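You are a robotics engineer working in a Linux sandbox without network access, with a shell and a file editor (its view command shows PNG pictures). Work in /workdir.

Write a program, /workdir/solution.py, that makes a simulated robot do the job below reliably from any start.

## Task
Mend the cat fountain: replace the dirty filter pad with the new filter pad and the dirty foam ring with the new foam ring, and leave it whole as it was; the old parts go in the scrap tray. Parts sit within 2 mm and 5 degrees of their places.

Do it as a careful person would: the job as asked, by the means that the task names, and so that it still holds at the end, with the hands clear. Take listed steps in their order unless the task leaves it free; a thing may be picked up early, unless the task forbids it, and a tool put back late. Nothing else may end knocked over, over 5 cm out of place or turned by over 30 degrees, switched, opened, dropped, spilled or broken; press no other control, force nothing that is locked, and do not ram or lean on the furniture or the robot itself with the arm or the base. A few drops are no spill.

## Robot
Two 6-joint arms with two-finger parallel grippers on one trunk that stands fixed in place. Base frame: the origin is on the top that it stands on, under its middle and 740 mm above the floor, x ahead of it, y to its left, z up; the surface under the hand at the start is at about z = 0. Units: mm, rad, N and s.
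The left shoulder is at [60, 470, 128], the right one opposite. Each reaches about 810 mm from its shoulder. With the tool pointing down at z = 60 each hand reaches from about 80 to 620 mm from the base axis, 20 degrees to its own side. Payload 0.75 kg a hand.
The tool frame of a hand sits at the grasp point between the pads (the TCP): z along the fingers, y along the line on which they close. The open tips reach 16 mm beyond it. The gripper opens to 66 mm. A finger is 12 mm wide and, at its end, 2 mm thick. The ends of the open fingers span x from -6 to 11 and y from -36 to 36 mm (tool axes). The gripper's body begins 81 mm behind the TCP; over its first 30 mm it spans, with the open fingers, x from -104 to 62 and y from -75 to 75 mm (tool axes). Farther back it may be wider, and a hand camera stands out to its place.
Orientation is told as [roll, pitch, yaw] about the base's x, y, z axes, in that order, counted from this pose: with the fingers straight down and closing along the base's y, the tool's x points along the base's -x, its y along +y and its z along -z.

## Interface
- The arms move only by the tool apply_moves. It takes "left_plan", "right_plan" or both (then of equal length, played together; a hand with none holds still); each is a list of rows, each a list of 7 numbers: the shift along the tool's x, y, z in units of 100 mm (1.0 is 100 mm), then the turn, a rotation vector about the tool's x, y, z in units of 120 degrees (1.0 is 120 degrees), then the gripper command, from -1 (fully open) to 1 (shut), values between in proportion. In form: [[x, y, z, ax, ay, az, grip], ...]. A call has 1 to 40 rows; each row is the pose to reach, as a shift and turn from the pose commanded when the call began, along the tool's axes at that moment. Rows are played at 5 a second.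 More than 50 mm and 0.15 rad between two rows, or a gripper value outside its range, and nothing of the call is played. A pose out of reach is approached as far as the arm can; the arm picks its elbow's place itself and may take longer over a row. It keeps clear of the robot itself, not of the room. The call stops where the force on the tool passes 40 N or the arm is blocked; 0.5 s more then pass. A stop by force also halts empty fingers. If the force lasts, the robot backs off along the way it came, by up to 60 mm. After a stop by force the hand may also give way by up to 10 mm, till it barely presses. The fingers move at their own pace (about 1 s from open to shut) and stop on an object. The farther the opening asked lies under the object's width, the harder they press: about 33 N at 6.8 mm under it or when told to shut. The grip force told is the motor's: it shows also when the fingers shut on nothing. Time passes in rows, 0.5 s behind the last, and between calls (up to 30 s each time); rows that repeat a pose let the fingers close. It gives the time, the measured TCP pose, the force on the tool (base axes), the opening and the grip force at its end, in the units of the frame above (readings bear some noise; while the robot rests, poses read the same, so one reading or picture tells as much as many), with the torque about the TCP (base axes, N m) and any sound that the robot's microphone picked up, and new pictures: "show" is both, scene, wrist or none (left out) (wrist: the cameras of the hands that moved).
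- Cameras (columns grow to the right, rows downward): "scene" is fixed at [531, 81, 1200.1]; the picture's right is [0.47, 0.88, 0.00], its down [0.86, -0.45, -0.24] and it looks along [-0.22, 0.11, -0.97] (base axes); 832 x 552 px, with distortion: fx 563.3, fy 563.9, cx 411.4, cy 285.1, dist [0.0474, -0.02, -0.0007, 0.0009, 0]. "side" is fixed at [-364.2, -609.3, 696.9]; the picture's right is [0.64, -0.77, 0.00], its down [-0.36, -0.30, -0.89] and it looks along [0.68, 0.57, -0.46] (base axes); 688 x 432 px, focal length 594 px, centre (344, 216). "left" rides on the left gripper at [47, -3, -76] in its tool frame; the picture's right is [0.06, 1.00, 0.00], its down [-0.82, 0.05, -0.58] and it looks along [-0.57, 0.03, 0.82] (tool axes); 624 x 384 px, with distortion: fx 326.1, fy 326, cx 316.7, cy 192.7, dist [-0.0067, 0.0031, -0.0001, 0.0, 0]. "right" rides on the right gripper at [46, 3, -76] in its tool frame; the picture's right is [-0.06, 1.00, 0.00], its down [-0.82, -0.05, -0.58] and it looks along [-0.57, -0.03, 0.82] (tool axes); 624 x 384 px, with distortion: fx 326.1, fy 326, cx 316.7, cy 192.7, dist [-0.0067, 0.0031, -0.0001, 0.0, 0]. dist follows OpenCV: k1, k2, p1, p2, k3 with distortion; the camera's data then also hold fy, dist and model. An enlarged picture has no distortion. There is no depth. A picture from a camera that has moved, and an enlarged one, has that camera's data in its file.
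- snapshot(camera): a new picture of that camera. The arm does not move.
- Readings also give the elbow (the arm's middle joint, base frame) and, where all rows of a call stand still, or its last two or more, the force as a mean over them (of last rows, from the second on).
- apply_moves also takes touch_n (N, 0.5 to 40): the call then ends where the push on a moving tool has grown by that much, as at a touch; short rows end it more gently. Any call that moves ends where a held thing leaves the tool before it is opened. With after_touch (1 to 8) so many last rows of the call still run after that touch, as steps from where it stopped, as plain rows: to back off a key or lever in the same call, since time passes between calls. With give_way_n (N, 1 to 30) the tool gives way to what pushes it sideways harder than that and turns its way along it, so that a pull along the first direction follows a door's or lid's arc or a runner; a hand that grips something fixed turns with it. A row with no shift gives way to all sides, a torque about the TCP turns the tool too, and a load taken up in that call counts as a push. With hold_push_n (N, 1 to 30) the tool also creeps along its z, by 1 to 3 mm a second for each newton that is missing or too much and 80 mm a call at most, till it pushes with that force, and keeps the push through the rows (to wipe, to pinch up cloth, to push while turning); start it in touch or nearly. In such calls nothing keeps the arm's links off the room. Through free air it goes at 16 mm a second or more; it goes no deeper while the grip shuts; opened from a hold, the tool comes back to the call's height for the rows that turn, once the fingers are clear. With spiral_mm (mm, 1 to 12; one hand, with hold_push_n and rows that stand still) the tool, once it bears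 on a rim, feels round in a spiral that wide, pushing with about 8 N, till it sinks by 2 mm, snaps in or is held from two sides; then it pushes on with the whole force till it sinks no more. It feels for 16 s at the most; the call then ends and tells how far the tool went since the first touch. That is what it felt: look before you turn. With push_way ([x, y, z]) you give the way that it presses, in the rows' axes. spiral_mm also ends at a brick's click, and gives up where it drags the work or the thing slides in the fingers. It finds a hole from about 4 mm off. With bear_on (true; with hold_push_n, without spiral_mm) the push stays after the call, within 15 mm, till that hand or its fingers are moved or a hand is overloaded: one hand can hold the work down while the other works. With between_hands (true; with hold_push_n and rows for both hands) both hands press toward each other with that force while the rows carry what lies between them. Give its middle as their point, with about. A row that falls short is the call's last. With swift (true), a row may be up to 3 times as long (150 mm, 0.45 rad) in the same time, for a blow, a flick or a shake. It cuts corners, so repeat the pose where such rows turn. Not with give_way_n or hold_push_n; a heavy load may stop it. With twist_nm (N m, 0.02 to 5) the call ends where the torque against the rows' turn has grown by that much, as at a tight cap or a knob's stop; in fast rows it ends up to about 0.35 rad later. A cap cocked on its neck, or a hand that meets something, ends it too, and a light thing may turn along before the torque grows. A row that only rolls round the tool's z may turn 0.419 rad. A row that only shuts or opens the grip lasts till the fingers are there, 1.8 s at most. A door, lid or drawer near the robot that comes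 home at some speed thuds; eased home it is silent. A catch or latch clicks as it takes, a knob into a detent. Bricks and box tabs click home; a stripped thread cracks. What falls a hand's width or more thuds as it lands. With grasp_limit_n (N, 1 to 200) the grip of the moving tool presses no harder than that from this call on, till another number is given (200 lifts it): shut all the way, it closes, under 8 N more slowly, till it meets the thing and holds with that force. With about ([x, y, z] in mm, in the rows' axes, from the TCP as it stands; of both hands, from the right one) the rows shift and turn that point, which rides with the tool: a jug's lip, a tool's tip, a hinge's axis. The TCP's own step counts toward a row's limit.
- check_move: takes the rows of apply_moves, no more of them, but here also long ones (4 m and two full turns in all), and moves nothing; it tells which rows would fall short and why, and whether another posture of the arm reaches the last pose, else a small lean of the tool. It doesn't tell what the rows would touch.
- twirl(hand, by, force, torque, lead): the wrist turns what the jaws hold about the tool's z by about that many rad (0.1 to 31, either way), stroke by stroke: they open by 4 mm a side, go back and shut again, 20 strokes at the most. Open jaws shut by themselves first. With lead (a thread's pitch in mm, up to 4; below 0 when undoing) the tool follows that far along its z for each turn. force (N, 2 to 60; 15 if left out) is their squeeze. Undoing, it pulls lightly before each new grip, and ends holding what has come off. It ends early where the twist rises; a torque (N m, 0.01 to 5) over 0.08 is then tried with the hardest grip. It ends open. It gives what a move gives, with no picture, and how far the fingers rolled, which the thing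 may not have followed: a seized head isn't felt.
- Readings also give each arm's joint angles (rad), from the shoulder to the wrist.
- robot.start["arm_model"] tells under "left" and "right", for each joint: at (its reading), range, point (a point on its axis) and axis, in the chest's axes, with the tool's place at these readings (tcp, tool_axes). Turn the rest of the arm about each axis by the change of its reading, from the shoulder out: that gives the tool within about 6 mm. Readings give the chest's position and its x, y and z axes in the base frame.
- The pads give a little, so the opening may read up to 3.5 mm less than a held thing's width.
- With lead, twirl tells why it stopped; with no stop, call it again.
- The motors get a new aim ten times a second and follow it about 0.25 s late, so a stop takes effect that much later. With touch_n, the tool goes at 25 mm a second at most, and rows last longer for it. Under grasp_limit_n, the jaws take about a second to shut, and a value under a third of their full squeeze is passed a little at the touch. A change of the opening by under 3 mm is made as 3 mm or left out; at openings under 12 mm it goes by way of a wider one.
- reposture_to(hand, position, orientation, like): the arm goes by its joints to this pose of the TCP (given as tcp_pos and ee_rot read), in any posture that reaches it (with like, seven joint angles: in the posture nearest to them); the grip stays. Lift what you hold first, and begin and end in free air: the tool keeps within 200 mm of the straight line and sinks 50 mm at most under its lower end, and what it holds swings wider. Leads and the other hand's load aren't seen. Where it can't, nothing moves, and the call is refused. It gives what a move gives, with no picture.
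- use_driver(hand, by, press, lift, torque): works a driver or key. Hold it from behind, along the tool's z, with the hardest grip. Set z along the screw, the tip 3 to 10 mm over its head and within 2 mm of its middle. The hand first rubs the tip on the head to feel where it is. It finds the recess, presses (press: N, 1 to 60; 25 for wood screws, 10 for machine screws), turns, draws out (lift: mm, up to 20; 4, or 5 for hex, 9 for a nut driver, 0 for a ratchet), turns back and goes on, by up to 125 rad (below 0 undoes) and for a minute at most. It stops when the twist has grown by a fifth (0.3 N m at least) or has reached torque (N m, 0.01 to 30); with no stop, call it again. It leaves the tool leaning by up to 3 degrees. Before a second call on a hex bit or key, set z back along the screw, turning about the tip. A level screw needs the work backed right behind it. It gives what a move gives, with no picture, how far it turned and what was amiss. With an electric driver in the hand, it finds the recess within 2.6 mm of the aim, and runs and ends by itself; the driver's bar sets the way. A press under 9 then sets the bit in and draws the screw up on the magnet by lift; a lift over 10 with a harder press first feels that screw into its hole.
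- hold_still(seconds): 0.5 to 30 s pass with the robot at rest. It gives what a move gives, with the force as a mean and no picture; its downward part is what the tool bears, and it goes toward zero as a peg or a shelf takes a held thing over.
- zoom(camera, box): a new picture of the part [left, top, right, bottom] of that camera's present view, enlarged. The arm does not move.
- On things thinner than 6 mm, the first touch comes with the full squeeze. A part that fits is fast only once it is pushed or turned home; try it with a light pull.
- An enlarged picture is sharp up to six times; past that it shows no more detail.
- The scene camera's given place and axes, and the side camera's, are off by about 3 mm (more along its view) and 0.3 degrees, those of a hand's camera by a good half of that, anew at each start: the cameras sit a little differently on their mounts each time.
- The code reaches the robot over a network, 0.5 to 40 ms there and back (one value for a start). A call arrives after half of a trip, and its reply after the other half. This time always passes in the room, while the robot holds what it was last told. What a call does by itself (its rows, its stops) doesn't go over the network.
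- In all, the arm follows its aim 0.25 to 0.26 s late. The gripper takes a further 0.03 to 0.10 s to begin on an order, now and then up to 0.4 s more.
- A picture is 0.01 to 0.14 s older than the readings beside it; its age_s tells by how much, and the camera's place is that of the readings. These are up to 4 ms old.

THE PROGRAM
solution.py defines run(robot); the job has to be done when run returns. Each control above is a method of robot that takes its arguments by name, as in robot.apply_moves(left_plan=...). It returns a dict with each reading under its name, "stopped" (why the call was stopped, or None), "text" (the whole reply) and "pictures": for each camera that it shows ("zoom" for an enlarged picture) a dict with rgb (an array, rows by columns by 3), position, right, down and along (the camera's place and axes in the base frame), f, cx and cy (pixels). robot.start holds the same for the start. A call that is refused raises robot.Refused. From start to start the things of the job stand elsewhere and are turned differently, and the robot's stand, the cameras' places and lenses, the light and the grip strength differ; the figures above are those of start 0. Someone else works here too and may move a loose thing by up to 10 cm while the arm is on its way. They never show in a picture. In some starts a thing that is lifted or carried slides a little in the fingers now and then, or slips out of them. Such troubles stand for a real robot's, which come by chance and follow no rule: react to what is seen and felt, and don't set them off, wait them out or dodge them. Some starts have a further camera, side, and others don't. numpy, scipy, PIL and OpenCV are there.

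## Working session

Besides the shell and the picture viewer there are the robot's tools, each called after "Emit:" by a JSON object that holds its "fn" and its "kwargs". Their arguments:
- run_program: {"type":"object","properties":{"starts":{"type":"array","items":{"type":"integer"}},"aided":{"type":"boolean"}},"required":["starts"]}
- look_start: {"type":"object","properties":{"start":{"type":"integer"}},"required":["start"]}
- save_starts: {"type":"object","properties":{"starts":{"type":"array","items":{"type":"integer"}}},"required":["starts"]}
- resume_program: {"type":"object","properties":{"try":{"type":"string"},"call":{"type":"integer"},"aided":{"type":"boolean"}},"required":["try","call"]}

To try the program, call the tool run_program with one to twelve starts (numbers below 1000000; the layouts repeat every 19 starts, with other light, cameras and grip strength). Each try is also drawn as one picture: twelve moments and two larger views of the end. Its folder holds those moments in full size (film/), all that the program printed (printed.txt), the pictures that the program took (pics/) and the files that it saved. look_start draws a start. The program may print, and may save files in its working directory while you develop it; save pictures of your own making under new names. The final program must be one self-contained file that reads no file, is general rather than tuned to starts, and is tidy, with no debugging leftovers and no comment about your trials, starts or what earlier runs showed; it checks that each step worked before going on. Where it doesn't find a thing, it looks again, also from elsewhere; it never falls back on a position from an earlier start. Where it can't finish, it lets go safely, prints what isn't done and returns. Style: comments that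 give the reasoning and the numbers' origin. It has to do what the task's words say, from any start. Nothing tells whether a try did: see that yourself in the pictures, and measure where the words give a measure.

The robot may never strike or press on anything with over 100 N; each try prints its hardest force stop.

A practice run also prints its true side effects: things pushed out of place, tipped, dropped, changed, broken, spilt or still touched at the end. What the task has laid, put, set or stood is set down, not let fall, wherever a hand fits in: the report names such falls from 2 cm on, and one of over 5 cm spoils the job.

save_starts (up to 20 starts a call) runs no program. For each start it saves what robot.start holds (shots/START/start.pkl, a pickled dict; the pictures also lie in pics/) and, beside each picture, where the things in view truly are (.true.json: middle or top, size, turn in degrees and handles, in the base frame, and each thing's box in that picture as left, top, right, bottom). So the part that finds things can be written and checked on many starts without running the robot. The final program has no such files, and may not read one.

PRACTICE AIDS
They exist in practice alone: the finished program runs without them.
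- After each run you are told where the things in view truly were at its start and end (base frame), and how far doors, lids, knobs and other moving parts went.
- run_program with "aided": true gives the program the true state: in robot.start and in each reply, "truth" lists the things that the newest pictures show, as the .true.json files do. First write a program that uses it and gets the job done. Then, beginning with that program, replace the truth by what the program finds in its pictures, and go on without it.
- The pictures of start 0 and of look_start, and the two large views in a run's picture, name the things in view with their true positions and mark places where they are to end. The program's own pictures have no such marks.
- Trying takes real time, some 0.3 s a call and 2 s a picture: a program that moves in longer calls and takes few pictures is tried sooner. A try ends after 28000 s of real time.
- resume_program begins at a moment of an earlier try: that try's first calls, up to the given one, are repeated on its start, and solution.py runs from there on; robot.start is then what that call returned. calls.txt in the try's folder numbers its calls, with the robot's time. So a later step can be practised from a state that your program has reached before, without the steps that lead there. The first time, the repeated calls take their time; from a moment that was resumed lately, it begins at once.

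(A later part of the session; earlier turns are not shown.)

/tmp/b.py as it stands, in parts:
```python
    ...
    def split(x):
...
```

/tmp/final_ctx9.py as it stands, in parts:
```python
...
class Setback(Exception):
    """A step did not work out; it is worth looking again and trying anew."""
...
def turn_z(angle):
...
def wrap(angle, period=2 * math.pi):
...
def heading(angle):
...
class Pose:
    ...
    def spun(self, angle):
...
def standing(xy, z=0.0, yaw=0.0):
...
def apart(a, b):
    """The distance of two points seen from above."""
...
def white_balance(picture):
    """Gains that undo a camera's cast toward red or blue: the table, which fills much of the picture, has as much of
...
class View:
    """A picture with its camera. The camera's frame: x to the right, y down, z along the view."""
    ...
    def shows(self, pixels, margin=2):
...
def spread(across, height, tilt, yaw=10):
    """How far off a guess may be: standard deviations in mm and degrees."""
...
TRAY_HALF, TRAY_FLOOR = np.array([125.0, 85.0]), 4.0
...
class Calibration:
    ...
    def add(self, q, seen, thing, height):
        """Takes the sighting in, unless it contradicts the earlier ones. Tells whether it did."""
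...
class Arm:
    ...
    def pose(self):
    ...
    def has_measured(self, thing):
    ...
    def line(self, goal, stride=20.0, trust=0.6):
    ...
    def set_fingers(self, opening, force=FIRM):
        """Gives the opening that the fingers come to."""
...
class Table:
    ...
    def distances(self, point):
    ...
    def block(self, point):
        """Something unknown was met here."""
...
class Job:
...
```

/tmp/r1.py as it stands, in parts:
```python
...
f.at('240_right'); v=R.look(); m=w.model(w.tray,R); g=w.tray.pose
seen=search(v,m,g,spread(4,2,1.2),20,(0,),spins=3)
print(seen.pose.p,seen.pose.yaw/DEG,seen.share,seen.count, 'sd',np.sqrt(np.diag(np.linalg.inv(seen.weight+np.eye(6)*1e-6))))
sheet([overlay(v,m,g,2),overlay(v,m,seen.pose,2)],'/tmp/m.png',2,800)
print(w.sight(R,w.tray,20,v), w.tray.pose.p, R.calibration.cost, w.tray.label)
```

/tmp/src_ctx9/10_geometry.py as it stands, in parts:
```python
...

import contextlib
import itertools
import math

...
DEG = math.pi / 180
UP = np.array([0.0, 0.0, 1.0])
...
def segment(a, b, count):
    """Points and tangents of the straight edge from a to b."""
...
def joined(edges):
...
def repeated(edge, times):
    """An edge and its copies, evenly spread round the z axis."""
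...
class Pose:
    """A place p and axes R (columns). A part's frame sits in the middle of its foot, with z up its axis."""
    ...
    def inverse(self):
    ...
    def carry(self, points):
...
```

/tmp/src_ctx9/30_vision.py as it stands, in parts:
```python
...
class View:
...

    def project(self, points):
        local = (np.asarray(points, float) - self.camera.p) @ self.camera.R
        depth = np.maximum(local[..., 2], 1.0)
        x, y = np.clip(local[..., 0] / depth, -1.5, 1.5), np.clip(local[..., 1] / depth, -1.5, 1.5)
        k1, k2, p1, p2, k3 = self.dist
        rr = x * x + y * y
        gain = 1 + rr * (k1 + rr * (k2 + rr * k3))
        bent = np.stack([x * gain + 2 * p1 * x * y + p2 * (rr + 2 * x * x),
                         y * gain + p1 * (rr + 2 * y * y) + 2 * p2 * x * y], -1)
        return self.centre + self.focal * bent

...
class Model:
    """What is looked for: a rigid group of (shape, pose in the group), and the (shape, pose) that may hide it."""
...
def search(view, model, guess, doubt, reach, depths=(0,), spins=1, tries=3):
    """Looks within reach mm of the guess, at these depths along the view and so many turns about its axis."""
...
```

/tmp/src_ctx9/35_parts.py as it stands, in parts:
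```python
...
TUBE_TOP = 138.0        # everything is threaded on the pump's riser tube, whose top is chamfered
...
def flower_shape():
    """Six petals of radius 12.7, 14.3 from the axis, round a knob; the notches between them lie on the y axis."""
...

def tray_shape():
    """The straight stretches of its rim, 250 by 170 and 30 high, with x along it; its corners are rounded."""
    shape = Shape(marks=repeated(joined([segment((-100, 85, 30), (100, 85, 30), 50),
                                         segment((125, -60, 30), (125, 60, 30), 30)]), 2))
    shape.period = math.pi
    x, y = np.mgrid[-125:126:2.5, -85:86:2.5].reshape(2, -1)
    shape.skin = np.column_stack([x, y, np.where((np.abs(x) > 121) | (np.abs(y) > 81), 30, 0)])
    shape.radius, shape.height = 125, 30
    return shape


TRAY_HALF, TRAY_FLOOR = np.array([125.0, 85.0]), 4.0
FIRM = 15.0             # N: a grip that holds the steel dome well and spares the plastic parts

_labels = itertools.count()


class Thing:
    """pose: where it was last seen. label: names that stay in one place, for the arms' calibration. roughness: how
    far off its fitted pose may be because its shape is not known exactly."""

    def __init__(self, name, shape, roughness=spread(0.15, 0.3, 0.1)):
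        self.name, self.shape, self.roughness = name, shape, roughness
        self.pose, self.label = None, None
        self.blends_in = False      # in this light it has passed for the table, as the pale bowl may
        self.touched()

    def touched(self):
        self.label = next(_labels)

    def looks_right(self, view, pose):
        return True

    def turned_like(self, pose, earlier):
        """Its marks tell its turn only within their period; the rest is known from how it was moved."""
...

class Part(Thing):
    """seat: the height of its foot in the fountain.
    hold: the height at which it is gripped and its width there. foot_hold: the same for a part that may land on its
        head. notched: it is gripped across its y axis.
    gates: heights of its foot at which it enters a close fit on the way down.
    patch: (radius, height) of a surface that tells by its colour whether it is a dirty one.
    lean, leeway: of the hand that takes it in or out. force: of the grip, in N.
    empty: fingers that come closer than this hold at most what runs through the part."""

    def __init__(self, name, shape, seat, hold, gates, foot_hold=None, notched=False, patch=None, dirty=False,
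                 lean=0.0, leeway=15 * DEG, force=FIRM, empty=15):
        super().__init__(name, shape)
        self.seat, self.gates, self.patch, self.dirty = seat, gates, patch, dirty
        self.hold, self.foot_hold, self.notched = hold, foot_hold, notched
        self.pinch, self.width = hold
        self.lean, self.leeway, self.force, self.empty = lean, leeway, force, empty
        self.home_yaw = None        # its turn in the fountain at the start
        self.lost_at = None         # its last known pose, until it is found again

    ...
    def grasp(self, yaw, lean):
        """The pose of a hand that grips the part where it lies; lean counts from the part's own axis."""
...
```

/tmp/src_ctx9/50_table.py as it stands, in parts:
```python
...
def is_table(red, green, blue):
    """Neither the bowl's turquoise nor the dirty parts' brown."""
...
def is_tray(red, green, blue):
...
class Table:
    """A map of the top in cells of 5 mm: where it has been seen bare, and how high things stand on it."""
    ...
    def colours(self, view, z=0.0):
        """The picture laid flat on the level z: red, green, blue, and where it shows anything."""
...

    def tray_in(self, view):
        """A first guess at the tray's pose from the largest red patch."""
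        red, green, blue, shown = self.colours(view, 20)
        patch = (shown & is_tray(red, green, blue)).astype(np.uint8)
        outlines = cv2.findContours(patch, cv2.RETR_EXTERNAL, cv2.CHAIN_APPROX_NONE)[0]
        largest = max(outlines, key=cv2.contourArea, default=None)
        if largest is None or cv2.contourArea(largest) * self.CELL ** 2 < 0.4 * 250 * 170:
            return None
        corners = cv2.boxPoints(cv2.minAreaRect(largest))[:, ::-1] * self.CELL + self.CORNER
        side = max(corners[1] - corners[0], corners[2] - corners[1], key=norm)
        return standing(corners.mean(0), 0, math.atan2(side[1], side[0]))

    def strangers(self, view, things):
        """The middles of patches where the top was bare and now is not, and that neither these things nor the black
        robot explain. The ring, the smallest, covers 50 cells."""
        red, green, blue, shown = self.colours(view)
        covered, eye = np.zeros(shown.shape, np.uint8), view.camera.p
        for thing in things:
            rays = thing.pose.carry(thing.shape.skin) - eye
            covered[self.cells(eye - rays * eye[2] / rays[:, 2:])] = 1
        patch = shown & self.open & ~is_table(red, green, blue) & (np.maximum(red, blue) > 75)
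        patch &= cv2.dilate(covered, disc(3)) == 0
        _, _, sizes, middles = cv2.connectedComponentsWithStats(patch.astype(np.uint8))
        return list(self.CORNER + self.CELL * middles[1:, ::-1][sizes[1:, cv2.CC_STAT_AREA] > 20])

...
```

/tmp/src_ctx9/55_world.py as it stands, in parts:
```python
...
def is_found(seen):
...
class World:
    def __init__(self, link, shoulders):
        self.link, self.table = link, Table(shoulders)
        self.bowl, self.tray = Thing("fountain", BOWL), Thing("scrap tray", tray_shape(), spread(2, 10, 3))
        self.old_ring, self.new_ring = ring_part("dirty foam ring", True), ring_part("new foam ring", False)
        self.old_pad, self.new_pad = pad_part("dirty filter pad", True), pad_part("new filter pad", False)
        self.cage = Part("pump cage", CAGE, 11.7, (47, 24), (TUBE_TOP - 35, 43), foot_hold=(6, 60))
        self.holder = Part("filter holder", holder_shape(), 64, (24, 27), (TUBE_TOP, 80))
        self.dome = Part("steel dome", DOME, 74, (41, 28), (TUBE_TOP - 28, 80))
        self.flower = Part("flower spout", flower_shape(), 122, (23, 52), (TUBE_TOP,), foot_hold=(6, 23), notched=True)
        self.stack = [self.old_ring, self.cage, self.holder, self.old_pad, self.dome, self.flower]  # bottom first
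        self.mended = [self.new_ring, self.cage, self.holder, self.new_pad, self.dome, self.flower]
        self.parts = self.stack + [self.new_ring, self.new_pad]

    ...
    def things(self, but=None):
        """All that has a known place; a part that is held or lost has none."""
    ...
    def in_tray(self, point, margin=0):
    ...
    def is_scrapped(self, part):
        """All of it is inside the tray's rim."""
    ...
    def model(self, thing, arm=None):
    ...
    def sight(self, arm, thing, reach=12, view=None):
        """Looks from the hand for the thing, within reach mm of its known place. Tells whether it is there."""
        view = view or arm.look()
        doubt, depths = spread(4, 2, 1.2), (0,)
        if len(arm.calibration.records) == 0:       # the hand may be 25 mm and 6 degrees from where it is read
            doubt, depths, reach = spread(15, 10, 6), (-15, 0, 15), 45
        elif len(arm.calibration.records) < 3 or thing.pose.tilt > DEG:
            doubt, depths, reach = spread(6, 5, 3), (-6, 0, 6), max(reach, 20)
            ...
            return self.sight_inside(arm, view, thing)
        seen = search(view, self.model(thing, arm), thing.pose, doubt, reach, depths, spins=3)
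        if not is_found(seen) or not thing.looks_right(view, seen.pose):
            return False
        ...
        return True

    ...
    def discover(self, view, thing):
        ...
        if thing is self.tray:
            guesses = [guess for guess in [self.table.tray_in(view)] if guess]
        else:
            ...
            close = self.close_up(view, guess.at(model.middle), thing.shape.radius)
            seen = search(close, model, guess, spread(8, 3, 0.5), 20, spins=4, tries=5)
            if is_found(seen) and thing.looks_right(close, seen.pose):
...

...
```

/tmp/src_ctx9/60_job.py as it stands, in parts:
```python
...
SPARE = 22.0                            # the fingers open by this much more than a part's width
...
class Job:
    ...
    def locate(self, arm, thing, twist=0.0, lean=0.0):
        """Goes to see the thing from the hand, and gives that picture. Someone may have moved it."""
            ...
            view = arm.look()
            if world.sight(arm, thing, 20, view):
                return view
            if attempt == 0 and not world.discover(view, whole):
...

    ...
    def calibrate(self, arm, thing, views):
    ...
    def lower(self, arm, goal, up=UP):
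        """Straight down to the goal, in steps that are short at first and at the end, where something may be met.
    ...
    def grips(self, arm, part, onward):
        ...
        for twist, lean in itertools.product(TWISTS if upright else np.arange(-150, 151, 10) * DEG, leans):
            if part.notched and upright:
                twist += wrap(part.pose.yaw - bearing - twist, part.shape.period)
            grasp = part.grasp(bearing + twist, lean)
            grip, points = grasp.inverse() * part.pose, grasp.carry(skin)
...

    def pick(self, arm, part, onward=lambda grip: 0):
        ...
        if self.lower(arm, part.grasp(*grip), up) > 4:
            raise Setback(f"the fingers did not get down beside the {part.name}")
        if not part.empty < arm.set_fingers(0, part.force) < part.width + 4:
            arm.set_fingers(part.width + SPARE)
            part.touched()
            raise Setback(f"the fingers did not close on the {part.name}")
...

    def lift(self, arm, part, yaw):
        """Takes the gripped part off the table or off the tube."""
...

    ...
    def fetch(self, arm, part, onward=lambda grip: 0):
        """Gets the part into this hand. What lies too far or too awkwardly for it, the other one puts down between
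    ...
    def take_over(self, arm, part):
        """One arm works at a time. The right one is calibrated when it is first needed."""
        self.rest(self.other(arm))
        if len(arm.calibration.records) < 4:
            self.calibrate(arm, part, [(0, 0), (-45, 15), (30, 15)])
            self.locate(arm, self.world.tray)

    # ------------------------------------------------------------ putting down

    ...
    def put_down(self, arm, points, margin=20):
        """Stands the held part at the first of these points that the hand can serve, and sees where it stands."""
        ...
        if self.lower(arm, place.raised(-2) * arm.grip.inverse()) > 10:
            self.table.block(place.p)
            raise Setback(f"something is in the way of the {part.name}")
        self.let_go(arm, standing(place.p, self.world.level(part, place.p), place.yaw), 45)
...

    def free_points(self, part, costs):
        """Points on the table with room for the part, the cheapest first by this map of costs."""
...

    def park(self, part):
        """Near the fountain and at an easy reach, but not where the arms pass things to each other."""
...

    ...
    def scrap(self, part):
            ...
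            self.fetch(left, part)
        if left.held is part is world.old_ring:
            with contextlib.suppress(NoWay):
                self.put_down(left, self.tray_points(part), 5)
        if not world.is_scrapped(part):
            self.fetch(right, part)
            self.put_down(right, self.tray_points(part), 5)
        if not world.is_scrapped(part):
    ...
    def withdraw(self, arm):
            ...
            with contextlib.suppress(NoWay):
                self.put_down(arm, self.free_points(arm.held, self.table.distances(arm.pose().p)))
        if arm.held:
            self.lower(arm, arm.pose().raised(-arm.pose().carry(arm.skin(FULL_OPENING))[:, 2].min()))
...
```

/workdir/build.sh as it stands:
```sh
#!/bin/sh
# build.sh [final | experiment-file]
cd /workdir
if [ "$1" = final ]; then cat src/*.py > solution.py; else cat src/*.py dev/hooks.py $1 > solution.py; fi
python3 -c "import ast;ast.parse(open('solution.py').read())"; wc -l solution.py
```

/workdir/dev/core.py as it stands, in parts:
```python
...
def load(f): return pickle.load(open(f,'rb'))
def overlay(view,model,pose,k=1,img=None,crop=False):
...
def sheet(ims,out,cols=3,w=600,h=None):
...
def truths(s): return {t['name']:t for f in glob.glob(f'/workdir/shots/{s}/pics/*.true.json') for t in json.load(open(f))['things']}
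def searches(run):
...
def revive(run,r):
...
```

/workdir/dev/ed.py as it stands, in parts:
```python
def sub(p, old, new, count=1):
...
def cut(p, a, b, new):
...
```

```bash
cd /workdir && cat dev/ed.py && python3 - <<'EOF'
import sys; sys.path.insert(0,'dev')
from ed import *
sub('src/10_geometry.py','import contextlib\n','import contextlib\nimport copy\n')
sub('src/30_vision.py','''    def project(self, points):
        local = (np.asarray(points, float)''','''    def reds(self):
        """The same view with no edges but those round red things. (R - G) / (R + G) is below 0 on the table, and over
        0.3 on the tray even where it shines."""
        red, green, _ = np.dsplit(self.rgb.astype(np.float32) + 5, 3)
        view = copy.copy(self)
        view.tone = cv2.GaussianBlur(np.repeat(100 * np.clip((red - green) / (red + green), 0, 0.3), 3, 2), (0, 0), 0.8)
        view._edge_maps = None
        return view

    def project(self, points):
        local = (np.asarray(points, float)''')
s=open('src/35_parts.py').read()
a=s.index('def tray_shape():'); b=s.index('FIRM = 15.0')
s=s[:a]+'''TRAY_HALF, TRAY_FLOOR = np.array([125.0, 85.0]), 4.0


class TrayShape(Shape):
    """250 by 170 and 30 high, with x along it. Its corners are rounded, so only the straight stretches count."""

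    def __init__(self):
        super().__init__(marks=repeated(joined([segment((-100, 85, 30), (100, 85, 30), 50),
                                                segment((125, 60, 30), (125, -60, 30), 30)]), 2), period=math.pi)
        x, y = np.mgrid[-125:126:2.5, -85:86:2.5].reshape(2, -1)
        self.skin = np.column_stack([x, y, np.where((np.abs(x) > 121) | (np.abs(y) > 81), 30, 0)])
        self.radius, self.height = 125, 30

    def edges(self, eye):
        """Its outline: the rim, or the foot of a wall that is seen from outside."""
        points, tangents = self.marks
        outside = np.cross(tangents, eye - points)[:, 2] > 0
        return points - np.outer(outside, self.height * UP), tangents


'''+s[b:]
open('src/35_parts.py','w').write(s)
sub('src/55_world.py','tray_shape()','TrayShape()')
EOF
cat > dev/trays.py <<'EOF'
exec(open('/workdir/dev/core.py').read())
import os
recs=[]
for d in sorted(glob.glob('/workdir/runs/04[23]_*')+glob.glob('/workdir/runs/05[02]_*')):
    run=d.split('/')[-1]
    for r in searches(run):
        if abs((r['bodies'][0][0]['period'] or 0)-math.pi)<1e-6: recs.append((run,r))
pickle.dump(recs,open('/tmp/trays.pkl','wb')); print(len(recs))
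EOF
python3 dev/trays.py; cat > /tmp/t2.py <<'EOF'
exec(open('/workdir/dev/core.py').read())
recs=load('/tmp/trays.pkl'); ims=[]
for run,r in recs:
    v,m=revive(run,r); m=Model([(TrayShape(),Pose())],m.others); red=v.reds()
    s=search(red,m,Pose(*r['guess']),r['doubt'],45,tries=3)
    old=Pose(*r['pose'])
    print(run[4:].ljust(12),'hand ' if v.joints is not None else 'scene',f"old {r['share']:.2f} new {s.share:.2f} n{s.count}",'new-old',s.pose.p-old.p,f'z {s.pose.p[2]:.1f} tilt {s.pose.tilt/DEG:.1f}', 'eye',s.pose.inverse().carry(v.camera.p).round())
    ims.append((s.share,overlay(v,m,s.pose,2,crop=True)))
ims.sort(key=lambda x:x[0]); sheet([i for _,i in ims[:6]],'/tmp/m.png',3,620)
EOF
python3 /tmp/t2.py > /tmp/t2.txt; grep hand /tmp/t2.txt | cut -c1-120 | head -40;  grep scene /tmp/t2.txt | cut -c1-120 | head -14
```

```text
def sub(p, old, new, count=1):
    p='/workdir/'+p; s=open(p).read(); assert old in s, (p, old[:60]); open(p,'w').write(s.replace(old,new,count))
def cut(p, a, b, new):
    p='/workdir/'+p; s=open(p).read(); i=s.index(a); j=s.index(b,i) if b else len(s); open(p,'w').write(s[:i]+new+s[j:])
78
start1050    hand  old 1.00 new 1.00 n102 new-old [-0.11 -0.03  0.96] z -3.2 tilt 0.2 eye [-74.  78. 258.]
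start1051    hand  old 1.00 new 1.00 n102 new-old [-0.24 -0.03  0.98] z -0.5 tilt 0.2 eye [-75.  83. 256.]
start1052    hand  old 1.00 new 0.99 n103 new-old [-0.21 -0.07  1.08] z -1.0 tilt 0.1 eye [-74.  84. 257.]
start1053    hand  old 1.00 new 1.00 n109 new-old [-0.31 -0.09  1.29] z -1.9 tilt 0.5 eye [-78.  85. 257.]
start1054    hand  old 0.94 new 1.00 n101 new-old [-1.67  0.26  2.03] z -1.1 tilt 0.3 eye [-71.  80. 258.]
start1055    hand  old 1.00 new 1.00 n108 new-old [-0.18 -0.09  0.73] z -2.1 tilt 0.5 eye [-83.  82. 257.]
start1056    hand  old 0.94 new 1.00 n114 new-old [ 0.71  2.62 -0.9 ] z -2.7 tilt 0.7 eye [-78.  91. 256.]
start1057    hand  old 1.00 new 1.00 n99 new-old [-1.69  0.23  2.54] z -0.4 tilt 0.2 eye [-85.  67. 258.]
start1058    hand  old 1.00 new 1.00 n101 new-old [-2.1   0.46  2.84] z -1.2 tilt 0.7 eye [-74.  79. 258.]
start1059    hand  old 0.99 new 0.98 n99 new-old [-0.14 -0.09  0.93] z -1.6 tilt 0.2 eye [-79.  74. 257.]
start1060    hand  old 0.98 new 1.00 n108 new-old [-0.13 -0.07  1.38] z -1.6 tilt 0.4 eye [-80.  84. 257.]
start1061    hand  old 0.99 new 1.00 n107 new-old [-0.2  -0.09  1.03] z -1.8 tilt 0.6 eye [-80.  84. 257.]
start103458  hand  old 1.00 new 1.00 n100 new-old [-1.72  0.23  1.89] z -1.5 tilt 0.4 eye [-70.  80. 260.]
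start20011   hand  old 0.99 new 1.00 n99 new-old [-1.7   0.29  2.05] z -1.7 tilt 0.4 eye [-77.  75. 258.]
start214009  hand  old 1.00 new 1.00 n99 new-old [-0.16 -0.1   1.02] z -0.9 tilt 0.3 eye [-88.  70. 258.]
start31337   hand  old 1.00 new 1.00 n105 new-old [-0.29 -0.06  1.04] z -1.5 tilt 0.3 eye [-76.  85. 258.]
start325670  hand  old 0.99 new 1.00 n106 new-old [-0.17 -0.15  1.43] z -0.6 tilt 0.3 eye [-79.  85. 256.]
start436131  hand  old 1.00 new 1.00 n103 new-old [-0.26 -0.06  0.96] z -2.6 tilt 0.2 eye [-74.  81. 258.]
start47002   hand  old 0.93 new 1.00 n107 new-old [ 0.26 -0.24 -0.41] z -1.3 tilt 0.5 eye [-85.  82. 255.]
start58123   hand  old 1.00 new 1.00 n112 new-old [-0.03 -0.07  0.73] z -1.9 tilt 0.4 eye [-78.  87. 256.]
start69944   hand  old 0.96 new 0.99 n103 new-old [-0.42 -0.12  1.54] z -2.7 tilt 0.3 eye [-75.  82. 257.]
start70555   hand  old 1.00 new 1.00 n107 new-old [-0.14 -0.09  0.8 ] z -1.7 tilt 0.4 eye [-76.  86. 257.]
start81206   hand  old 0.98 new 1.00 n109 new-old [ 0.05 -0.04  0.8 ] z -2.4 tilt 0.6 eye [-77.  88. 257.]
start92777   hand  old 1.00 new 1.00 n103 new-old [-0.39 -0.07  1.41] z -1.9 tilt 0.4 eye [-77.  84. 257.]
start325670  hand  old 1.00 new 1.00 n111 new-old [ 0.08 -0.12  1.33] z -1.3 tilt 0.4 eye [-80.  87. 257.]
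start5003    hand  old 0.92 new 1.00 n112 new-old [ 0.13  2.6  -0.2 ] z -0.6 tilt 0.9 eye [-87.  86. 256.]
start5010    hand  old 0.99 new 1.00 n103 new-old [-0.15 -0.05  1.12] z -0.8 tilt 0.6 eye [-80.  77. 257.]
start5021    hand  old 0.99 new 1.00 n103 new-old [-0.39  0.04  1.28] z -3.1 tilt 0.3 eye [-71.  81. 259.]
start5023    hand  old 1.00 new 1.00 n106 new-old [-1.57  0.08  1.53] z -1.6 tilt 0.2 eye [-74.  81. 258.]
start5034    hand  old 0.98 new 0.99 n106 new-old [-0.35 -0.06  1.46] z -1.6 tilt 0.2 eye [-78.  82. 258.]
start5048    hand  old 1.00 new 1.00 n101 new-old [-0.18 -0.12  1.02] z -1.7 tilt 0.6 eye [-81.  78. 258.]
start5055    hand  old 1.00 new 1.00 n103 new-old [-0.28 -0.06  1.04] z -1.5 tilt 0.3 eye [-76.  81. 257.]
start5070    hand  old 1.00 new 1.00 n102 new-old [-0.29 -0.07  1.1 ] z -2.1 tilt 0.1 eye [-67.  83. 257.]
start5085    hand  old 1.00 new 1.00 n99 new-old [-0.14 -0.11  1.39] z -1.5 tilt 0.3 eye [-88.  68. 258.]
start5089    hand  old 0.97 new 1.00 n106 new-old [-0.26 -0.09  1.54] z -0.9 tilt 0.5 eye [-80.  84. 257.]
start5091    hand  old 1.00 new 1.00 n103 new-old [-0.16 -0.17  1.2 ] z -1.6 tilt 0.1 eye [-74.  80. 259.]
start600003  hand  old 0.90 new 1.00 n117 new-old [ 0.62  2.97 -0.14] z 0.3 tilt 1.1 eye [-87.  92. 254.]
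start600006  hand  old 0.98 new 1.00 n100 new-old [-0.3  -0.06  1.09] z -3.0 tilt 0.3 eye [-74.  80. 258.]
start600012  hand  old 1.00 new 1.00 n106 new-old [-0.12 -0.08  1.2 ] z -2.9 tilt 0.8 eye [-81.  85. 258.]
start1050    scene old 1.00 new 0.69 n110 new-old [-1.12  0.27  2.41] z -4.9 tilt 0.3 eye [ 121.  495. 1199.]
start1051    scene old 1.00 new 0.69 n110 new-old [-1.15 -0.17  2.78] z 4.5 tilt 0.2 eye [ -75.  495. 1170.]
start1052    scene old 0.99 new 0.68 n109 new-old [ 2.34 -2.71 -4.76] z -6.2 tilt 0.7 eye [ 498.  523. 1429.]
start1053    scene old 1.00 new 0.69 n110 new-old [-1.53  0.08  3.55] z -4.1 tilt 0.1 eye [  33.  467. 1165.]
start1054    scene old 0.93 new 0.90 n144 new-old [ 3.86 -3.14 -7.84] z -8.2 tilt 0.9 eye [ 289.  427. 1162.]
start1055    scene old 0.94 new 0.87 n139 new-old [ 2.23 -2.81 -4.51] z -7.0 tilt 0.6 eye [ 557.  581. 1451.]
start1056    scene old 1.00 new 0.69 n110 new-old [-1.18 -0.1   2.91] z 4.4 tilt 0.1 eye [ -27.  469. 1150.]
start1057    scene old 0.97 new 0.88 n141 new-old [ 1.28 -1.26 -4.04] z 0.3 tilt 0.0 eye [ 171.  155. 1172.]
start1058    scene old 1.00 new 0.69 n110 new-old [-0.83  0.13  2.08] z 4.5 tilt 0.1 eye [  83.  532. 1112.]
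start1059    scene old 1.00 new 0.69 n110 new-old [-0.67  0.04  2.51] z 3.0 tilt 0.0 eye [  15.  411. 1203.]
start1060    scene old 1.00 new 0.69 n110 new-old [-0.94 -0.2   2.46] z 0.4 tilt 0.1 eye [ -75.  449. 1148.]
start1061    scene old 1.00 new 1.00 n154 new-old [0.16 0.03 1.67] z 7.6 tilt 0.1 eye [  50.   37. 1232.]
start103458  scene old 0.98 new 0.81 n129 new-old [  5.32  -4.49 -10.71] z -11.4 tilt 0.7 eye [ 298.  466. 1183.]
start20011   scene old 1.00 new 0.79 n127 new-old [ 3.19 -2.14 -5.52] z -2.3 tilt 1.1 eye [ 222.  470. 1152.]
```

View /tmp/m.png

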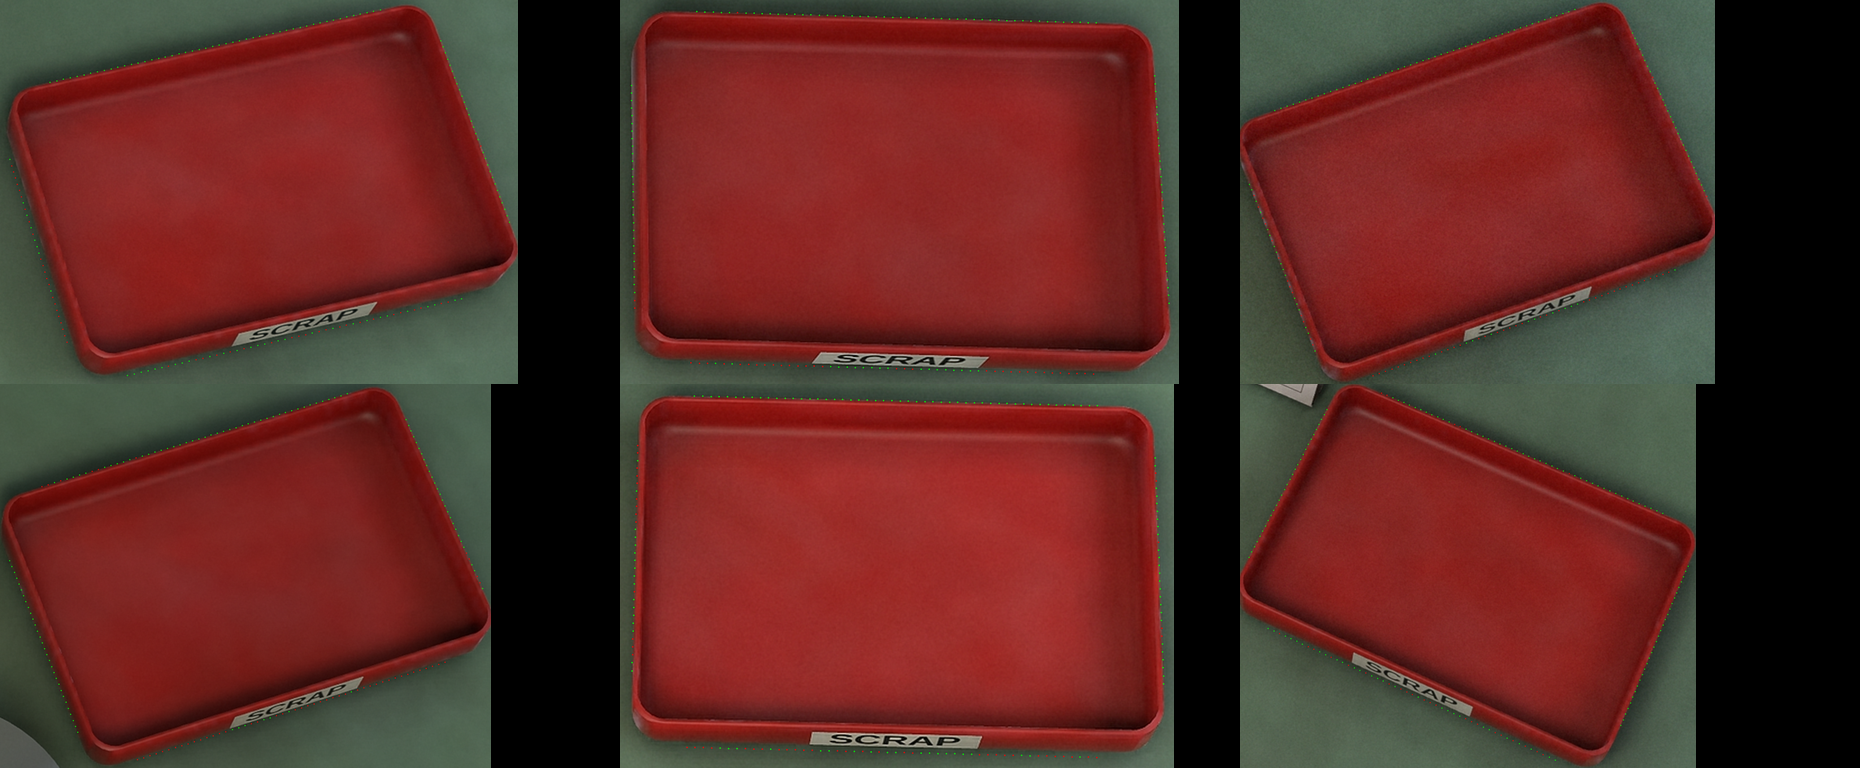

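```bash
cd /workdir && cat > /tmp/t3.py <<'EOF'
exec(open('/workdir/dev/core.py').read())
recs=load('/tmp/trays.pkl')
class T(TrayShape):
    def __init__(s,drop):
        super().__init__(); s.drop=drop
        s.marks=repeated(joined([segment((-100,85,30),(-50,85,30),20),segment((50,85,30),(100,85,30),20),segment((125,60,30),(125,-60,30),40)]),2)
    def edges(self, eye):
        points, tangents = self.marks
        outside = np.cross(tangents, eye - points)[:, 2] > 0
        return points - np.outer(outside, self.drop * UP), tangents
V=[(revive(run,r)[0].reds(),r) for run,r in recs if r['joints'] is None]
for drop in (26,24,23,22,21,20,18):
    S=[search(v,Model([(T(drop),Pose())]),Pose(*r['guess']),r['doubt'],20,tries=3) for v,r in V]
    sh=np.array([s.share for s in S]); print(drop,sh.mean().round(3),np.sort(sh)[:5],np.mean([s.pose.p[2] for s in S]).round(1),np.std([s.pose.p[2] for s in S]).round(1))
EOF
python3 /tmp/t3.py
```

```text
26 0.979 [0.75 0.75 0.92 0.94 0.96] -1.2 4.1
24 0.996 [0.9  0.97 0.99 0.99 0.99] -0.3 3.5
23 0.996 [0.9  0.96 0.98 0.99 0.99] 0.3 3.3
22 0.996 [0.91 0.96 0.98 0.98 0.99] 0.8 3.2
21 0.995 [0.91 0.97 0.98 0.98 0.99] 1.3 3.2
20 0.995 [0.89 0.96 0.98 0.98 0.99] 1.9 3.2
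18 0.973 [0.74 0.75 0.75 0.89 0.93] 2.6 3.1
```

```bash
cd /workdir && python3 - <<'EOF'
import sys; sys.path.insert(0,'dev')
from ed import *
cut('src/35_parts.py','class TrayShape(Shape):','FIRM = 15.0','''class TrayShape(Shape):
    """250 by 170 and 30 high, with x along it. Its edges leave out the round corners and the label on its long side."""

    def __init__(self):
        rim = [segment((-100, 85, 30), (-50, 85, 30), 20), segment((50, 85, 30), (100, 85, 30), 20),
               segment((125, 60, 30), (125, -60, 30), 40)]
        super().__init__(marks=repeated(joined(rim), 2), period=math.pi)
        x, y = np.mgrid[-125:126:2.5, -85:86:2.5].reshape(2, -1)
        self.skin = np.column_stack([x, y, np.where((np.abs(x) > 121) | (np.abs(y) > 81), 30, 0)])
        self.radius, self.height = 125, 30

    def edges(self, eye):
        """Its outline: the rim or, for a wall that is seen from outside, where that curves in, 22 mm lower."""
        points, tangents = self.marks
        outside = np.cross(tangents, eye - points)[:, 2] > 0
        return points - np.outer(outside, 22 * UP), tangents


''')
sub('src/35_parts.py','''    def looks_right(self, view, pose):
        return True

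    def turned_like''','''    def shown(self, view):
        """The picture as it is searched for this thing."""
        return view

    def looks_right(self, view, pose):
        return True

    def turned_like''')
sub('src/35_parts.py','''class Part(Thing):''','''class Tray(Thing):
    def __init__(self):
        super().__init__("scrap tray", TrayShape(), spread(2, 10, 3))

    def shown(self, view):
        """The edges of its floor would pass for its rim, so only its outline is left."""
        return view.reds()


class Part(Thing):''')
sub('src/55_world.py','Thing("scrap tray", TrayShape(), spread(2, 10, 3))','Tray()')
sub('src/55_world.py','seen = search(view, self.model(thing, arm), thing.pose, doubt, reach, depths, spins=3)','seen = search(thing.shown(view), self.model(thing, arm), thing.pose, doubt, reach, depths, spins=3)')
sub('src/55_world.py','seen = search(close, model, guess, spread(8, 3, 0.5), 20, spins=4, tries=5)','seen = search(thing.shown(close), model, guess, spread(8, 3, 0.5), 20, spins=4, tries=5)')
sub('src/60_job.py','''            if world.sight(arm, thing, 20, view):
''','''            # The tray's long sides alone fit anywhere along it, so the search has to reach its ends for certain.
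            if world.sight(arm, thing, 50 if thing is world.tray else 20, view):
''')
sub('src/60_job.py','''            self.calibrate(arm, part, [(0, 0), (-45, 15), (30, 15)])
            self.locate(arm, self.world.tray)
''','''            self.calibrate(arm, part, [(0, 0), (-45, 15), (30, 15)])
        if arm is self.right and not arm.has_measured(self.world.tray):
            self.locate(arm, self.world.tray)
''')
sub('src/60_job.py','''"""One arm works at a time. The right one is calibrated when it is first needed."""''','''"""One arm works at a time. The right one is calibrated when it is first needed, and measures the tray."""''')
sub('src/60_job.py','''            self.table.block(place.p)
            raise''','''            if self.world.in_tray(place.p):
                self.world.tray.touched()       # it is not where it was taken to be
            else:
                self.table.block(place.p)
            raise''')
sub('src/60_job.py','''    def park(self, part):''','''    def set_aside(self, arm):
        self.put_down(arm, self.free_points(arm.held, self.table.distances(arm.pose().p)))

    def park(self, part):''')
sub('src/60_job.py','''                self.put_down(arm, self.free_points(arm.held, self.table.distances(arm.pose().p)))
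        if arm.held:''','''                self.set_aside(arm)
        if arm.held:''')
sub('src/60_job.py','''        if left.held is part is world.old_ring:
''','''        if left.held is part is world.old_ring and right.has_measured(world.tray):
''')
sub('src/60_job.py','''        if not world.is_scrapped(part):
            self.fetch(right, part)
''','''        if right.held and not right.has_measured(world.tray):
            self.set_aside(right)           # to see the tray with an empty hand
        if not world.is_scrapped(part):
            self.fetch(right, part)
''')
EOF
awk 'length>120' src/*.py; sed -i 's/seen=search(v,m,g,spread(4,2,1.2),20/seen=search(v.reds(),m,g,spread(4,2,1.2),50/; s/w.sight(R,w.tray,20,v)/w.sight(R,w.tray,50,v)/' /tmp/r1.py; python3 /tmp/r1.py
cat > /tmp/t4.py <<'EOF'
exec(open('/workdir/dev/core.py').read())
recs=load('/tmp/trays.pkl'); rng=np.random.default_rng(0); out=[]
for run,r in recs:
    if r['joints'] is None: continue
    v,m=revive(run,r); m=Model([(TrayShape(),Pose())],m.others); red=v.reds()
    ref=search(red,m,Pose(*r['guess']),r['doubt'],50,spins=3)
    for k in range(12):
        size=rng.choice([10,25,40,70]); a=rng.uniform(0,6.3)
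        g=standing(ref.pose.p+size*heading(a),0,ref.pose.yaw+rng.normal()*3*DEG)
        s=search(red,m,g,r['doubt'],50,spins=3); out.append((size,is_found(s),apart(s.pose.p,ref.pose.p),s.share))
o=np.array(out)
for size in (10,25,40,70):
    k=o[o[:,0]==size]; f=k[k[:,1]>0]; print(size,len(k),'found',len(f),'wrong',f[f[:,2]>4][:,2:].round(2).tolist()[:8],'max ok',f[f[:,2]<=4][:,2].max().round(1))
EOF
python3 /tmp/t4.py
```

```text
True [174.28 118.88   0.  ]
True [ 426.22 -118.42    0.  ] 89.71967237556541
True [150.82 -80.08   0.  ] 0.803575917169588
True [151.04 -79.91   0.  ] 3.382026144788418
True [151.05 -79.75   0.  ] 3.791562370762373
[ 427.15 -107.04    0.1 ] 92.62482775238149 1.0 97 sd [0.49 0.24 1.52 0.01 0.02 0.01]
True [ 427.48 -114.76    0.  ] 6.221241808109502 11
10 103 found 103 wrong [] max ok 1.2
25 108 found 102 wrong [[8.19, 0.63], [9.32, 0.6], [5.03, 0.65], [5.3, 0.7], [8.17, 0.63], [9.92, 0.58], [8.13, 0.65], [7.28, 0.76]] max ok 1.7
40 122 found 91 wrong [[9.65, 0.6], [9.46, 0.64], [13.56, 0.58], [26.8, 0.61], [11.12, 0.68], [10.5, 0.62], [10.82, 0.62], [12.55, 0.62]] max ok 1.4
70 135 found 20 wrong [[15.88, 0.59], [24.51, 0.64], [26.06, 0.62], [24.87, 0.64], [20.0, 0.6], [24.65, 0.59], [23.4, 0.59], [24.61, 0.59]] max ok 0.3
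```

```bash
cd /workdir && python3 - <<'EOF'
import sys; sys.path.insert(0,'dev')
from ed import *
cut('src/50_table.py','    def tray_in(self, view):','    def strangers','''    def tray_in(self, view):
        """A first guess at the tray's pose: where its rim takes in the most red and the least table. That also works
        when only part of it shows."""
        *colours, shown = self.colours(view, 25)
        votes = shown * (is_tray(*colours).astype(np.float32) - is_table(*colours))
        around, guesses = np.moveaxis(np.mgrid[-150:151:self.CELL, -150:151:self.CELL], 0, -1), []
        for yaw in np.arange(0, 180, 3) * DEG:
            inside = (np.abs(around @ turn_z(yaw)[:2, :2]) < TRAY_HALF).all(-1)
            sums = cv2.filter2D(votes, -1, inside.astype(np.float32), borderType=cv2.BORDER_CONSTANT)
            guesses.append((sums.max(), standing(self.points.reshape(-1, 3)[sums.argmax()], 0, yaw)))
        return max(guesses, key=lambda guess: guess[0])[1]

''')
sub('src/55_world.py','''        seen = search(thing.shown(view), self.model(thing, arm), thing.pose, doubt, reach, depths, spins=3)
''','''        guess = self.table.tray_in(view) if thing is self.tray else thing.pose
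        seen = search(thing.shown(view), self.model(thing, arm), guess, doubt, reach, depths, spins=3)
''')
sub('src/55_world.py','guesses = [guess for guess in [self.table.tray_in(view)] if guess]','guesses = [self.table.tray_in(view)]')
sub('src/60_job.py','''            # The tray's long sides alone fit anywhere along it, so the search has to reach its ends for certain.
            if world.sight(arm, thing, 50 if thing is world.tray else 20, view):
''','''            if world.sight(arm, thing, 20, view):
''')
EOF
sed -i 's/w.sight(R,w.tray,50,v)/w.sight(R,w.tray,20,v)/' /tmp/r1.py; python3 /tmp/r1.py | tail -1
cat > /tmp/t5.py <<'EOF'
exec(open('/workdir/dev/core.py').read())
recs=load('/tmp/trays.pkl'); T=Table([np.array([60,470,128.]),np.array([60,-470,128.])]); out=[]
for run,r in recs:
    if r['joints'] is None: continue
    v,m=revive(run,r); m=Model([(TrayShape(),Pose())],m.others); t=time.time()
    g=T.tray_in(v); t=time.time()-t; s=search(v.reds(),m,g,r['doubt'],20,spins=3)
    out.append((apart(g.p,s.pose.p),abs(wrap(g.yaw-s.pose.yaw,math.pi))/DEG,apart(s.pose.p,r['pose'][0]),1-s.share,t))
print('hand max',np.max(out,0),len(out)); out=[]
for d in sorted(glob.glob('/workdir/shots/*')):
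    st=load(d+'/start.pkl'); p=st['pictures']['scene']; v=View(p,white_balance(p)); tr=truths(d.split('/')[-1])['scrap tray']
    g=T.tray_in(v); s=search(v.reds(),Model([(TrayShape(),Pose())]),g,spread(8,3,.5),20,spins=4,tries=5); c=tr.get('top',tr.get('centre'))
    out.append((apart(g.p,c),apart(s.pose.p,c),abs(wrap(s.pose.yaw/DEG-tr['yaw'],180)),1-s.share))
print('scene max',np.max(out,0),'mean',np.mean(out,0),len(out))
EOF
python3 /tmp/t5.py; awk 'length>120' src/*.py
```

```text
True [ 427.56 -114.73    0.  ] 6.199583992439354 11
hand max [4.48 3.55 2.91 0.03 0.44] 39
scene max [15.   15.63  0.52  0.14] mean [6.61 6.16 0.17 0.01] 120
```

```bash
cd /workdir && cat > /tmp/exp_rim.py <<'EOF'
_tp = Job.tray_points
_done = set()
def _bad(self, part):
    pts = _tp(self, part)
    if part.name not in _done:
        _done.add(part.name)
        return [p + ([0, -28, 0] if part is self.world.old_pad else [0, 45, 0]) for p in pts]
    return pts
Job.tray_points = _bad
EOF
./build.sh /tmp/exp_rim.py
```

```text
2177 solution.py
```

Emit:
{"fn": "run_program", "kwargs": {"starts": [600003,600010,5085], "aided": true}}

```text
start 600003: the program ran to its end; ended at 1178 s after 855 calls; force stops 0; side effects: none; picture: runs/056_start600003/film.png
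truly, at the start (base frame, mm): cat fountain bowl middle [187.0, 117.0, 69.0], turned -122.0 degrees; foam ring middle [359.0, 326.0, 13.0], turned -87.0 degrees; filter pad middle [286.0, 514.0, 11.0], turned -10.0 degrees; steel dome middle [187.0, 117.0, 98.0], turned -122.0 degrees; flower spout middle [187.0, 117.0, 139.0], turned -122.0 degrees; scrap tray top [440.0, -120.0, 4.0], turned -90.0 degrees; leaflet middle [589.0, 256.0, 133.0], turned -92.0 degrees
truly, at the end (base frame, mm): cat fountain bowl middle [187.0, 117.0, 69.0], turned -122.0 degrees; foam ring middle [187.0, 116.0, 30.0], turned -132.0 degrees; filter pad middle [187.0, 116.0, 78.0], turned -122.0 degrees; steel dome middle [186.0, 116.0, 98.0], turned -122.0 degrees; flower spout middle [186.0, 116.0, 139.0], turned -122.0 degrees; dirty filter pad middle [440.0, -161.0, 15.0], turned -175.0 degrees; dirty foam ring middle [441.0, -51.0, 17.0], turned -163.0 degrees; scrap tray top [440.0, -120.0, 4.0], turned -90.0 degrees
The fountain is mended.
calls 855 time 1177 cpu 56

start 600010: the program ran to its end; ended at 1144 s after 851 calls; force stops 0; side effects: none; picture: runs/056_start600010/film.png
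truly, at the start (base frame, mm): cat fountain bowl middle [363.0, 114.0, 69.0], turned -86.0 degrees; foam ring middle [202.0, 250.0, 13.0], turned -95.0 degrees; filter pad middle [241.0, 419.0, 11.0], turned 15.0 degrees; steel dome middle [363.0, 114.0, 98.0], turned -86.0 degrees; flower spout middle [363.0, 114.0, 139.0], turned -86.0 degrees; scrap tray top [440.0, -120.0, 4.0], turned -90.0 degrees; scrap tray middle [440.0, -120.0, 15.0], turned -90.0 degrees; leaflet middle [586.0, 248.0, 133.0], turned -87.0 degrees
truly, at the end (base frame, mm): cat fountain bowl middle [363.0, 114.0, 69.0], turned -86.0 degrees; foam ring middle [364.0, 113.0, 30.0], turned -92.0 degrees; filter pad middle [364.0, 114.0, 78.0], turned -26.0 degrees; steel dome middle [363.0, 113.0, 98.0], turned -85.0 degrees; flower spout middle [363.0, 114.0, 139.0], turned -84.0 degrees; dirty filter pad middle [440.0, -161.0, 15.0], turned -153.0 degrees; dirty foam ring middle [438.0, -51.0, 17.0], turned -135.0 degrees; scrap tray top [440.0, -120.0, 4.0], turned -90.0 degrees
The fountain is mended.
calls 851 time 1144 cpu 66

start 5085: the program ran to its end; ended at 1234 s after 915 calls; force stops 0; side effects: none; picture: runs/056_start5085/film.png
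truly, at the start (base frame, mm): cat fountain bowl middle [111.0, 142.0, 69.0], turned -90.0 degrees; foam ring middle [296.0, 122.0, 13.0], turned 169.0 degrees; filter pad middle [225.0, 388.0, 11.0], turned -109.0 degrees; steel dome middle [111.0, 142.0, 98.0], turned -90.0 degrees; flower spout middle [111.0, 142.0, 139.0], turned -90.0 degrees; scrap tray top [340.0, -120.0, 4.0], turned -90.0 degrees; leaflet middle [486.0, 259.0, 133.0], turned -91.0 degrees
truly, at the end (base frame, mm): cat fountain bowl middle [111.0, 142.0, 69.0], turned -90.0 degrees; foam ring middle [110.0, 142.0, 30.0], turned -164.0 degrees; filter pad middle [110.0, 142.0, 78.0], turned -149.0 degrees; steel dome middle [110.0, 142.0, 98.0], turned -90.0 degrees; flower spout middle [110.0, 142.0, 139.0], turned -89.0 degrees; dirty filter pad middle [341.0, -161.0, 15.0], turned -130.0 degrees; dirty foam ring middle [340.0, -50.0, 17.0], turned 162.0 degrees; scrap tray top [340.0, -120.0, 4.0], turned -90.0 degrees
The fountain is mended.
calls 915 time 1234 cpu 66
```

```bash
cd /workdir && dev/ev 056 8; grep -h -A3 "sight right scrap tray" runs/056_start600003/log.txt | sed -E 's/  */ /g' | cut -c1-150 | head -14
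```

```text
== 056_start5085 calls 915 time 1234 cpu 66
240 !! put_down Setback something is in the way of the dirty filter pad
449 !! put_down Setback something is in the way of the dirty foam ring
674 STOPPED stopped in row 10 (left hand): the held thing left the tool
674 !! along Setback the left arm was stopped: stopped in row 10 (left hand): the held thing left the tool
679 !! check_grip Setback the filter holder has slipped out
706 add False [<[312.78 475.31 5.23] tilt4.0 yaw64.0> share0.97 n686] label61 cost91 n42 placeNone
706 add False [<[312.78 475.31 5.23] tilt4.0 yaw64.0> share0.97 n686] label63 cost91 n42 placeNone
711 add False [<[312.84 475.43 5.15] tilt4.0 yaw64.1> share0.98 n441] label65 cost91 n42 placeNone
== 056_start600003 calls 855 time 1177 cpu 56
235 !! put_down Setback something is in the way of the dirty filter pad
439 !! put_down Setback something is in the way of the dirty foam ring
== 056_start600010 calls 851 time 1144 cpu 66
235 !! put_down Setback something is in the way of the dirty filter pad
269 TRUTH dirty filter pad [471. -370. 11.] -167.0 -> [382. -325. 11.] -168.0 tilt 0
270 !! pick Setback the dirty filter pad is no longer there
443 !! put_down NoWay the left arm has no way there
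 204 292.5 24s sight right scrap tray 20 v045
 204 292.5 24s search v045 [<[ 427.77 -106.46 -1.62] tilt0.3 yaw92.8> share1.00 n96] d [-2.23 -1.46 -1.62]
 204 292.5 24s add True [<[ 427.77 -106.46 -1.62] tilt0.3 yaw92.8> share1.00 n96] label12 cost7 n4 place[ 427.83 -114.45]
 204 292.5 24s = True <[ 427.83 -114.45 0. ] tilt0.0 yaw92.8> true[ 440. -120. 15.] foot0.0 tilt0 yaw-90.0
--
 260 359.6 27s sight right scrap tray 20 v056
 260 359.6 28s search v056 [<[ 427.47 -110.43 -1.69] tilt0.3 yaw91.8> share1.00 n84] d [-2.53 -0.43 -1.69]
 260 359.6 28s add True [<[ 427.47 -110.43 -1.69] tilt0.3 yaw91.8> share1.00 n84] label29 cost13 n8 place[ 428.02 -112.48]
 260 359.6 28s = True <[ 428.02 -112.48 0. ] tilt0.0 yaw91.8> true[ 440. -120. 15.] foot0.0 tilt0 yaw-90.0
--
 468 645.7 37s sight right scrap tray 20 v088
 468 645.7 38s search v088 [<[ 428.39 -112.08 -1.57] tilt0.2 yaw91.5> share1.00 n82] d [-1.61 -2.08 -1.57]
 468 645.7 38s add True [<[ 428.39 -112.08 -1.57] tilt0.2 yaw91.5> share1.00 n82] label45 cost16 n12 place[ 428.27 -112.26]
 468 645.7 38s = True <[ 428.27 -112.26 0. ] tilt0.0 yaw91.5> true[ 440. -120. 15.] foot0.0 tilt0 yaw-90.0
```

```bash
cd /workdir && cp -r src /tmp/src_ctx9b && grep -n "notched" src/*.py dev/hooks.py && python3 - <<'EOF'
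import sys; sys.path.insert(0,'dev')
from ed import *
sub('src/35_parts.py','''        head. notched: it is gripped across its y axis.
''','''        head. notches: if it has to be gripped across its y axis, the turn after which that is the same again.
''')
sub('src/35_parts.py','foot_hold=None, notched=False, patch','foot_hold=None, notches=None, patch')
sub('src/35_parts.py','self.hold, self.foot_hold, self.notched = hold, foot_hold, notched','self.hold, self.foot_hold, self.notches = hold, foot_hold, notches')
sub('src/55_world.py','''        self.flower = Part("flower spout", flower_shape(), 122, (23, 52), (TUBE_TOP,), foot_hold=(6, 23), notched=True)
''','''        self.flower = Part("flower spout", flower_shape(), 122, (23, 52), (TUBE_TOP,), foot_hold=(6, 23),
                           notches=60 * DEG)
''')
sub('src/60_job.py','''            if part.notched and upright:
                twist += wrap(part.pose.yaw - bearing - twist, part.shape.period)
''','''            if part.notches and upright:
                twist += wrap(part.pose.yaw - bearing - twist, part.notches)
''')
sub('src/60_job.py','''            raise Setback(f"the fingers did not get down beside the {part.name}")
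''','''            raise Setback(f"the fingers did not get down beside the {part.name}")
        if part in (world.dome, world.cage) and not part.notches:
            self.turn_to_flats(arm, part, *grip)
''')
sub('src/60_job.py','''    def lift(self, arm, part, yaw):''','''    def turn_to_flats(self, arm, part, yaw, lean):
        """The collars of the dome and the cage are slightly eight-sided. Gripped off their flats they spin in the
        fingers, and no mark would show it. The width, which varies by 2 mm, tells where the flats are."""
        turns, widths = np.array([-15, 0, 15]) * DEG, []
        for angle in turns:
            arm.line(part.grasp(yaw + angle, lean))
            widths.append(arm.set_fingers(0, part.force))
            arm.set_fingers(part.width + SPARE)
        yaw += np.angle(-np.dot(widths, np.exp(8j * turns))) / 8
        part.pose = part.pose.spun(yaw - part.pose.yaw)
        part.home_yaw, part.notches = part.pose.yaw, 45 * DEG
        arm.line(part.grasp(yaw, lean))

    def lift(self, arm, part, yaw):''')
EOF
awk 'length>120' src/*.py; ./build.sh
```

```text
src/35_parts.py:109:        head. notched: it is gripped across its y axis.
src/35_parts.py:115:    def __init__(self, name, shape, seat, hold, gates, foot_hold=None, notched=False, patch=None, dirty=False,
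src/35_parts.py:119:        self.hold, self.foot_hold, self.notched = hold, foot_hold, notched
src/55_world.py:67:        self.flower = Part("flower spout", flower_shape(), 122, (23, 52), (TUBE_TOP,), foot_hold=(6, 23), notched=True)
src/60_job.py:200:            if part.notched and upright:
2184 solution.py
```

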